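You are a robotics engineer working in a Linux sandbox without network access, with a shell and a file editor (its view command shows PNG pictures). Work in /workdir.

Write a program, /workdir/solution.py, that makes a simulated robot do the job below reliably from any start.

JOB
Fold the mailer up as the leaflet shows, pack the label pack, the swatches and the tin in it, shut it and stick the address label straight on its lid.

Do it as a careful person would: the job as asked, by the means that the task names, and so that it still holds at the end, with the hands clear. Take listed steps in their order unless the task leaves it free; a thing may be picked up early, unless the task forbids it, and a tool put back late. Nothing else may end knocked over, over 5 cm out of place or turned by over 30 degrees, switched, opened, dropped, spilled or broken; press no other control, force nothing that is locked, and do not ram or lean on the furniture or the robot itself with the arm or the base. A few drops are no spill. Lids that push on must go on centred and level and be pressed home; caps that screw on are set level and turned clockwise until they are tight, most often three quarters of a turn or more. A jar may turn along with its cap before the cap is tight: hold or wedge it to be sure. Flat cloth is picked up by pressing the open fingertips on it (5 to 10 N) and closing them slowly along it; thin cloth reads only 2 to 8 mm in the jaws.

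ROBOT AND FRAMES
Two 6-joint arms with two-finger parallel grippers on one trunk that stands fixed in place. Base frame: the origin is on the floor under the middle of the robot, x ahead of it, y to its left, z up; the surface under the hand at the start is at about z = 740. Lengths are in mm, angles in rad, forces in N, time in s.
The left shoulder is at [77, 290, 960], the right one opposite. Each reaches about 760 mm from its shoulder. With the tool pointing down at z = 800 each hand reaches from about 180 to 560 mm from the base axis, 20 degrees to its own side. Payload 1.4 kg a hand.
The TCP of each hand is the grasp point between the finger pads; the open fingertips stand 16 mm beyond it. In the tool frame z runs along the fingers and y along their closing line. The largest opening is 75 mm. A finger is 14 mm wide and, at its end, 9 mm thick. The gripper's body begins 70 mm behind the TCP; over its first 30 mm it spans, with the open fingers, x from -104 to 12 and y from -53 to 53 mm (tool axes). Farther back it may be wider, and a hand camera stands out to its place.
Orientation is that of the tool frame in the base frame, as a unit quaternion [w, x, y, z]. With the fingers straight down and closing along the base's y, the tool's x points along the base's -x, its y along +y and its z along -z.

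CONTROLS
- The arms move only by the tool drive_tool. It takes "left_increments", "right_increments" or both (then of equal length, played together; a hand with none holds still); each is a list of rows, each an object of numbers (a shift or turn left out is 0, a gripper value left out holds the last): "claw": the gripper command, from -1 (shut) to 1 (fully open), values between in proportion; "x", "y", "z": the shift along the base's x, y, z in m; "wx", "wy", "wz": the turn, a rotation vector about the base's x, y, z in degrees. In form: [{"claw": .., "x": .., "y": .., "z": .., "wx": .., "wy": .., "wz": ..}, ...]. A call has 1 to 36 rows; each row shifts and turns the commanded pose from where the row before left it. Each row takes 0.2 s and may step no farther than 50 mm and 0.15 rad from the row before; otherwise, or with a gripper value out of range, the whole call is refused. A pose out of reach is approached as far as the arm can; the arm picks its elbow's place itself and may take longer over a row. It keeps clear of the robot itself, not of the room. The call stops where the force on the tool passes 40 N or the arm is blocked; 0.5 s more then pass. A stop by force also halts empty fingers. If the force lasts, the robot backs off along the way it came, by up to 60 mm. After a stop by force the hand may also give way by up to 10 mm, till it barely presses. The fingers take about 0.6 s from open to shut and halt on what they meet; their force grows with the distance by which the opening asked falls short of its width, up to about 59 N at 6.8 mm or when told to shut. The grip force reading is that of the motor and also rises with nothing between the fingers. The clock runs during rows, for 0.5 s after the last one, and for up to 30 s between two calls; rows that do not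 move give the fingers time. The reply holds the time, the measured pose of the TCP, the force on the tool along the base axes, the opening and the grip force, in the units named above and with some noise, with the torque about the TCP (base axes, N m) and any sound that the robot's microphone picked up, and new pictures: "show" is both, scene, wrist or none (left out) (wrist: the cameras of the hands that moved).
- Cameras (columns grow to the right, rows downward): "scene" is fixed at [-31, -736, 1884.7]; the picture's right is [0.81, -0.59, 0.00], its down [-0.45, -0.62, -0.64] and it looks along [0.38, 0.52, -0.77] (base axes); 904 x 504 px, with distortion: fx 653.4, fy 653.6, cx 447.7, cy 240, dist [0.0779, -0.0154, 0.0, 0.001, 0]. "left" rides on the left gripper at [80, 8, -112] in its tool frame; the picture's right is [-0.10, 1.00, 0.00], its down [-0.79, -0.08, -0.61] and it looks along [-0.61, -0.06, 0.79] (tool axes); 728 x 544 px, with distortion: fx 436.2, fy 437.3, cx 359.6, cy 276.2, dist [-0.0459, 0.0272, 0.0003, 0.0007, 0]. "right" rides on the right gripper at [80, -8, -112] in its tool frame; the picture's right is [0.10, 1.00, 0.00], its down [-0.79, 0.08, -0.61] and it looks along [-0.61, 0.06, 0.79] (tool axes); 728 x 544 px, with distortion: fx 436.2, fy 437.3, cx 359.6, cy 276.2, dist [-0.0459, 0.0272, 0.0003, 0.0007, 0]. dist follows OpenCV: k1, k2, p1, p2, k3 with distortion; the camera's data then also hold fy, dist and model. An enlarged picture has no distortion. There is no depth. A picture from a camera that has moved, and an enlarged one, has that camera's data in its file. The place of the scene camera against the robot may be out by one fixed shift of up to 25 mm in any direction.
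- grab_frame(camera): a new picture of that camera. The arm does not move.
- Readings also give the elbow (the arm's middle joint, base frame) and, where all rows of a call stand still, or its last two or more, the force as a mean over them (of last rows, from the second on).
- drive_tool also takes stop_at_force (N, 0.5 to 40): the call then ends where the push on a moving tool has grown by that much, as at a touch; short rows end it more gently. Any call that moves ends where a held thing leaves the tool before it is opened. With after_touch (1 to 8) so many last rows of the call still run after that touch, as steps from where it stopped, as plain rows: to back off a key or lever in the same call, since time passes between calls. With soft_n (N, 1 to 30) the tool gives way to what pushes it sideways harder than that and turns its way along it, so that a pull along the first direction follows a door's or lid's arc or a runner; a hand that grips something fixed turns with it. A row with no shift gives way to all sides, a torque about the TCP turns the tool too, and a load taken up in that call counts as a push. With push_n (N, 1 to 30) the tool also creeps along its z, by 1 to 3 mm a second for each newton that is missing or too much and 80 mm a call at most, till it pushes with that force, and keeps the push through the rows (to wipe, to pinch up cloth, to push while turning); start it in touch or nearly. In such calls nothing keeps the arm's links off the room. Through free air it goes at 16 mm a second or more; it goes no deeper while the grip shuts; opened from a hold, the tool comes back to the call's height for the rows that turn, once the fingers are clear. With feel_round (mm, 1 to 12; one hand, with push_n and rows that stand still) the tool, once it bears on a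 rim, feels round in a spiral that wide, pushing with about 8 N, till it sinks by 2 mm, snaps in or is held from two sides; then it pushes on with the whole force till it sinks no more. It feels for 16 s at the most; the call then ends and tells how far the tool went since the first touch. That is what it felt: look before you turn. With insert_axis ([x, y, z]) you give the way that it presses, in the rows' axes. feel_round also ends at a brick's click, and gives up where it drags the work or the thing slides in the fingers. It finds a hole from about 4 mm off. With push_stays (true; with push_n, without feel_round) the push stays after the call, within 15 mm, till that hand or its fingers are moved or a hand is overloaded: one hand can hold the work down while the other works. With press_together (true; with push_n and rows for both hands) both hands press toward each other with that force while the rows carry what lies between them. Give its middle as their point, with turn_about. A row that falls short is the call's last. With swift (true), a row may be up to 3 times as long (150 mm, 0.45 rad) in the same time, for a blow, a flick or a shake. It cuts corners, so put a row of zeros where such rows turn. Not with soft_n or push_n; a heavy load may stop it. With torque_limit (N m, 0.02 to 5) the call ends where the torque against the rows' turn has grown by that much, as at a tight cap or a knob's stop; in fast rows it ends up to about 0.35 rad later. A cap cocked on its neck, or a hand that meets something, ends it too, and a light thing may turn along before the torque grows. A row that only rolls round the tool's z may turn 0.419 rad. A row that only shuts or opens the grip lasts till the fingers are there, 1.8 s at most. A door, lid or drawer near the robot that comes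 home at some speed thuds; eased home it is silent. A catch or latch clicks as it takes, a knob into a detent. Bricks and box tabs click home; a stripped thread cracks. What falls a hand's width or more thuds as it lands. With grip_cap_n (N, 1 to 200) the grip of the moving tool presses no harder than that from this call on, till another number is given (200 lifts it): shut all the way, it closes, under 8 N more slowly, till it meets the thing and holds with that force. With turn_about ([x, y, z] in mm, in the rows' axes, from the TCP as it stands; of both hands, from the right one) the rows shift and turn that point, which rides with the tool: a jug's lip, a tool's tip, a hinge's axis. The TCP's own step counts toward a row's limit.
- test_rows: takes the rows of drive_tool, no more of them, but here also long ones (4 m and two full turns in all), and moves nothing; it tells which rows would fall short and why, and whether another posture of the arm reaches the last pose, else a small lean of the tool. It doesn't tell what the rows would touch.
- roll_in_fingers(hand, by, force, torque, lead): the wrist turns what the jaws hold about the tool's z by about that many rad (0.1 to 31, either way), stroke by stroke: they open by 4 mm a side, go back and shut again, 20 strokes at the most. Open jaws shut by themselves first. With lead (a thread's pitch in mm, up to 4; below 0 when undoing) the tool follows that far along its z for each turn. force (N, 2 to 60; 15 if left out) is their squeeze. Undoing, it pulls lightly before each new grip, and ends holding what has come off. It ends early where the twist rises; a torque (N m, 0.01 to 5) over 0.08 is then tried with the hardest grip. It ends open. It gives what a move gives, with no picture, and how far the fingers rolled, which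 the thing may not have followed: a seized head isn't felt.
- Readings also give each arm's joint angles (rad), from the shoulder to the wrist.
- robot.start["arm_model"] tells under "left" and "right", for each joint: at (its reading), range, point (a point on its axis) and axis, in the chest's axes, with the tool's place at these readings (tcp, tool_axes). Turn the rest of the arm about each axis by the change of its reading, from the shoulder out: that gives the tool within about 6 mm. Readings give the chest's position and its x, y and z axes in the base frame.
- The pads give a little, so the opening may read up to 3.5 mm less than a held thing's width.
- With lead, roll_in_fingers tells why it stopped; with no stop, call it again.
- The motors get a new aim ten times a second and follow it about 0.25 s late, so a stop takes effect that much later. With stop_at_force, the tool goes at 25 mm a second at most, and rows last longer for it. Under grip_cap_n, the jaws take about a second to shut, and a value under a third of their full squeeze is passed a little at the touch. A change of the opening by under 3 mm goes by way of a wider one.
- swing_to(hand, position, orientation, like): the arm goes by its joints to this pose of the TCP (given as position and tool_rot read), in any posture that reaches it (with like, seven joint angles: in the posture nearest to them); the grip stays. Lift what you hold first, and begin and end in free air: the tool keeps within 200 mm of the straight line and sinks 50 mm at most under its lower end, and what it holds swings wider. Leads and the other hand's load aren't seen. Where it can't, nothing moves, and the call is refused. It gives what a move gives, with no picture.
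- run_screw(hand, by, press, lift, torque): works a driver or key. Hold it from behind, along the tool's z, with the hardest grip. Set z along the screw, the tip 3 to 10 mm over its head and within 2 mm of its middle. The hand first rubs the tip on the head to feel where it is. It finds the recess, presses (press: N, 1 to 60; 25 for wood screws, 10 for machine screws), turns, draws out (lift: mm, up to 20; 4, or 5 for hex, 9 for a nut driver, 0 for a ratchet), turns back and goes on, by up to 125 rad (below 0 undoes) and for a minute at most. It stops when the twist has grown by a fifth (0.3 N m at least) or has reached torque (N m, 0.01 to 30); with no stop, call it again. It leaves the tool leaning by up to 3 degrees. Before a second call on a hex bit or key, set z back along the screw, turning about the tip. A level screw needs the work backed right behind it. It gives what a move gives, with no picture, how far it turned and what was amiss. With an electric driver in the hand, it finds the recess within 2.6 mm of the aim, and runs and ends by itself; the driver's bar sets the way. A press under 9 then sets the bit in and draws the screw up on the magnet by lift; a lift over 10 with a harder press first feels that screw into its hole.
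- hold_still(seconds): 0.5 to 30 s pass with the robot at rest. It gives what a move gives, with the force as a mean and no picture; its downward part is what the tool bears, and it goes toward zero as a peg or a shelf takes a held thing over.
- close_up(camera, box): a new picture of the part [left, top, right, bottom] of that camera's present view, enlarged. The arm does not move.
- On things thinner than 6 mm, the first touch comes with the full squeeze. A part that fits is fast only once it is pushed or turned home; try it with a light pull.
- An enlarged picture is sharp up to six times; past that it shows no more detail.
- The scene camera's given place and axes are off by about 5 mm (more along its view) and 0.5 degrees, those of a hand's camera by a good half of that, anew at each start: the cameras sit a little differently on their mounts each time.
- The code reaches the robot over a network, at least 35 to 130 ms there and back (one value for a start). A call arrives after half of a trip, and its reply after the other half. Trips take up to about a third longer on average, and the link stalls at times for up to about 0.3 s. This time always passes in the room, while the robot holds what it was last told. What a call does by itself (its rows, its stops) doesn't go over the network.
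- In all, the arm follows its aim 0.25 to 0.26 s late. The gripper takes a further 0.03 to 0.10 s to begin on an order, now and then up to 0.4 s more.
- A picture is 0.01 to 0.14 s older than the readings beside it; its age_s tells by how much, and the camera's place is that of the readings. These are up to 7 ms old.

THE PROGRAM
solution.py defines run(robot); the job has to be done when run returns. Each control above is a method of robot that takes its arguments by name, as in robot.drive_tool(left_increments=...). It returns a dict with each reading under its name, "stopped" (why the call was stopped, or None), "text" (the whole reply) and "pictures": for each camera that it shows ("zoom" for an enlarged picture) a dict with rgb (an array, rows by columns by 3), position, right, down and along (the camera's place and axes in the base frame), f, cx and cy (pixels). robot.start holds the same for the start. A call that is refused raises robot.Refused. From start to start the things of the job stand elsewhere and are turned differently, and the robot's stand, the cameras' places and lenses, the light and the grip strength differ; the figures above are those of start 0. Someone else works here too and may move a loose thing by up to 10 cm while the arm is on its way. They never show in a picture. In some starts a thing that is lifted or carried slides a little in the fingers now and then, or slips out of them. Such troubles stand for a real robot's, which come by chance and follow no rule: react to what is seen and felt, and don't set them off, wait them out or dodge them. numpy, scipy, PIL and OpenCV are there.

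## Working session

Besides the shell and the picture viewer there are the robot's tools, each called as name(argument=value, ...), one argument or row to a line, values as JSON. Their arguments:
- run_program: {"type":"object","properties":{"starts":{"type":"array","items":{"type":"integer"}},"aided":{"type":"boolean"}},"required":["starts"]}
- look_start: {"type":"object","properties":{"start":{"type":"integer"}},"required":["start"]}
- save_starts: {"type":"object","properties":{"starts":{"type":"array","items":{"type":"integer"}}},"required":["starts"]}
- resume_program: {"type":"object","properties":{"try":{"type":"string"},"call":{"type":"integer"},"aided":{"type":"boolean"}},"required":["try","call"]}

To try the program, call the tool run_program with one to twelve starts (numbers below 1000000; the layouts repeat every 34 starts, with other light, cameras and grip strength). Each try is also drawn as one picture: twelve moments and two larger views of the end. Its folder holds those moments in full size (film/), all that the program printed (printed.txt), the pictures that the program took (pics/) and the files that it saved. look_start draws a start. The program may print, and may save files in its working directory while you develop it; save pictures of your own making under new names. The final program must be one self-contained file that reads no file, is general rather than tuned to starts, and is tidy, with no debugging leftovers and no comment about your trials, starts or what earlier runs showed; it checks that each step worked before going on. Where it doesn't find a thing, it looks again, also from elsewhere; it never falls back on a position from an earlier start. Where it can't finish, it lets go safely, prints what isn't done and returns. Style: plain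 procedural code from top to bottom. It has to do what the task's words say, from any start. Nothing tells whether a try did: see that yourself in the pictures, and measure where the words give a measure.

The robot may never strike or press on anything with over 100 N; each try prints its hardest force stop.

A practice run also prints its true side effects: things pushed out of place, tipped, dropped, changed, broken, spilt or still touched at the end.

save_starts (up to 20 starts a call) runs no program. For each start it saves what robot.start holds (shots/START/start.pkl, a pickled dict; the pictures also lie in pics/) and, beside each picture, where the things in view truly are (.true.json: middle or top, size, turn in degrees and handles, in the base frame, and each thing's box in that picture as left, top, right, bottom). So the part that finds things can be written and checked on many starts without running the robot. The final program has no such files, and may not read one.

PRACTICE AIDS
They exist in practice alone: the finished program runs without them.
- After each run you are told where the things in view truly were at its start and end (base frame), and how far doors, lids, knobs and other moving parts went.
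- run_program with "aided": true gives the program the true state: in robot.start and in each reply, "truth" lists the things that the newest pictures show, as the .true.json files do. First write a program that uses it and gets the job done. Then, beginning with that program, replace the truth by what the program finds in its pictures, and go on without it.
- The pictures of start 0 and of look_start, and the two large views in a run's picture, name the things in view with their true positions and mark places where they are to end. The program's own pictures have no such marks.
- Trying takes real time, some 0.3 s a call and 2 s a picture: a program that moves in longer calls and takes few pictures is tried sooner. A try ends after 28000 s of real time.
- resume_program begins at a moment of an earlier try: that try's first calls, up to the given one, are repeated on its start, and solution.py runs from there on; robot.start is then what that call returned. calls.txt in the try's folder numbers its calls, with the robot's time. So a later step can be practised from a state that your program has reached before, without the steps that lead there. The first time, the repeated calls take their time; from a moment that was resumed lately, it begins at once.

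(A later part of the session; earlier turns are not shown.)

View /workdir/v/a.png

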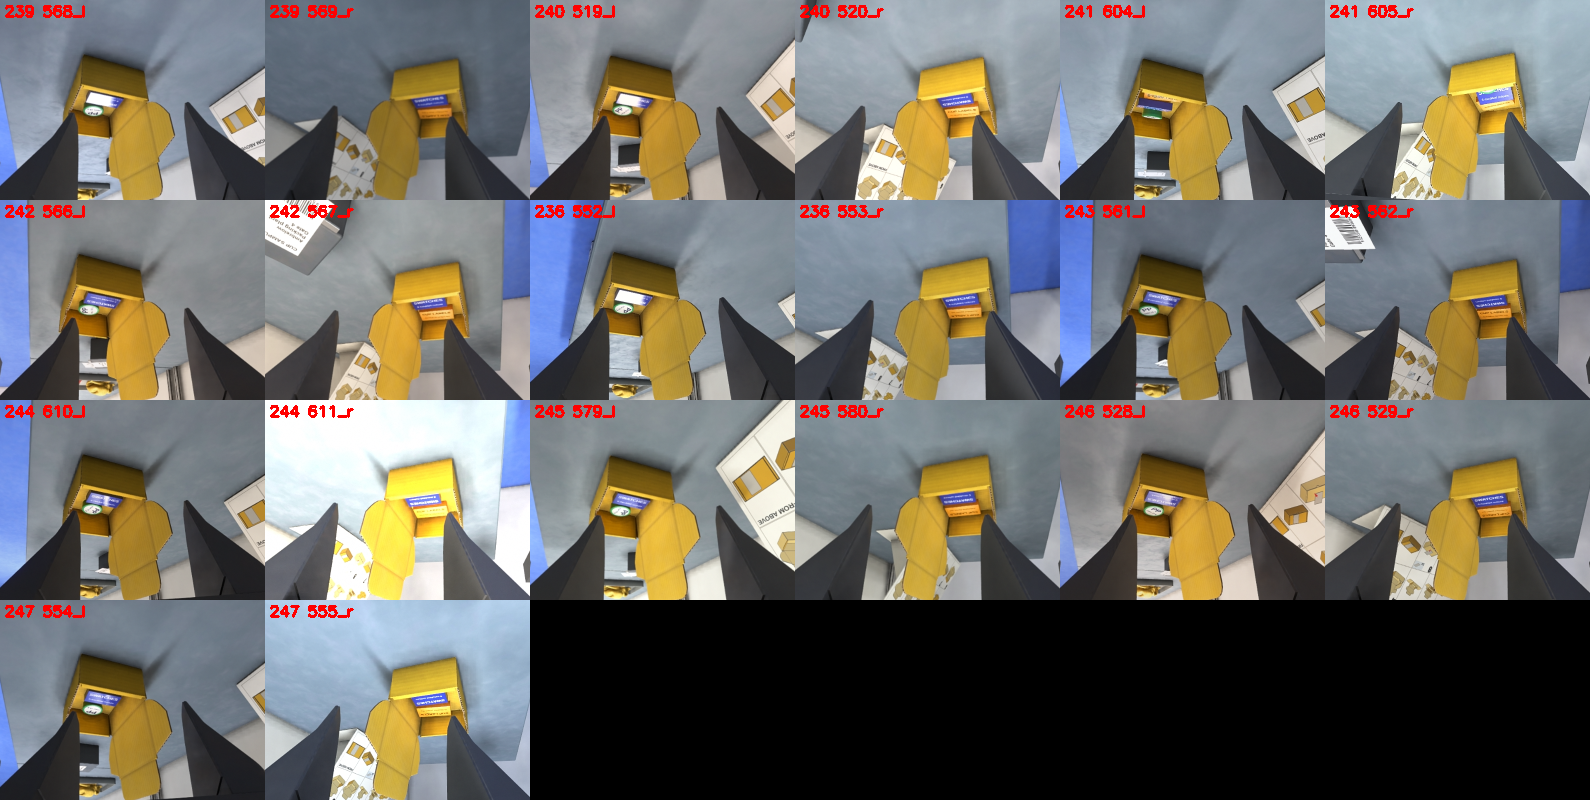

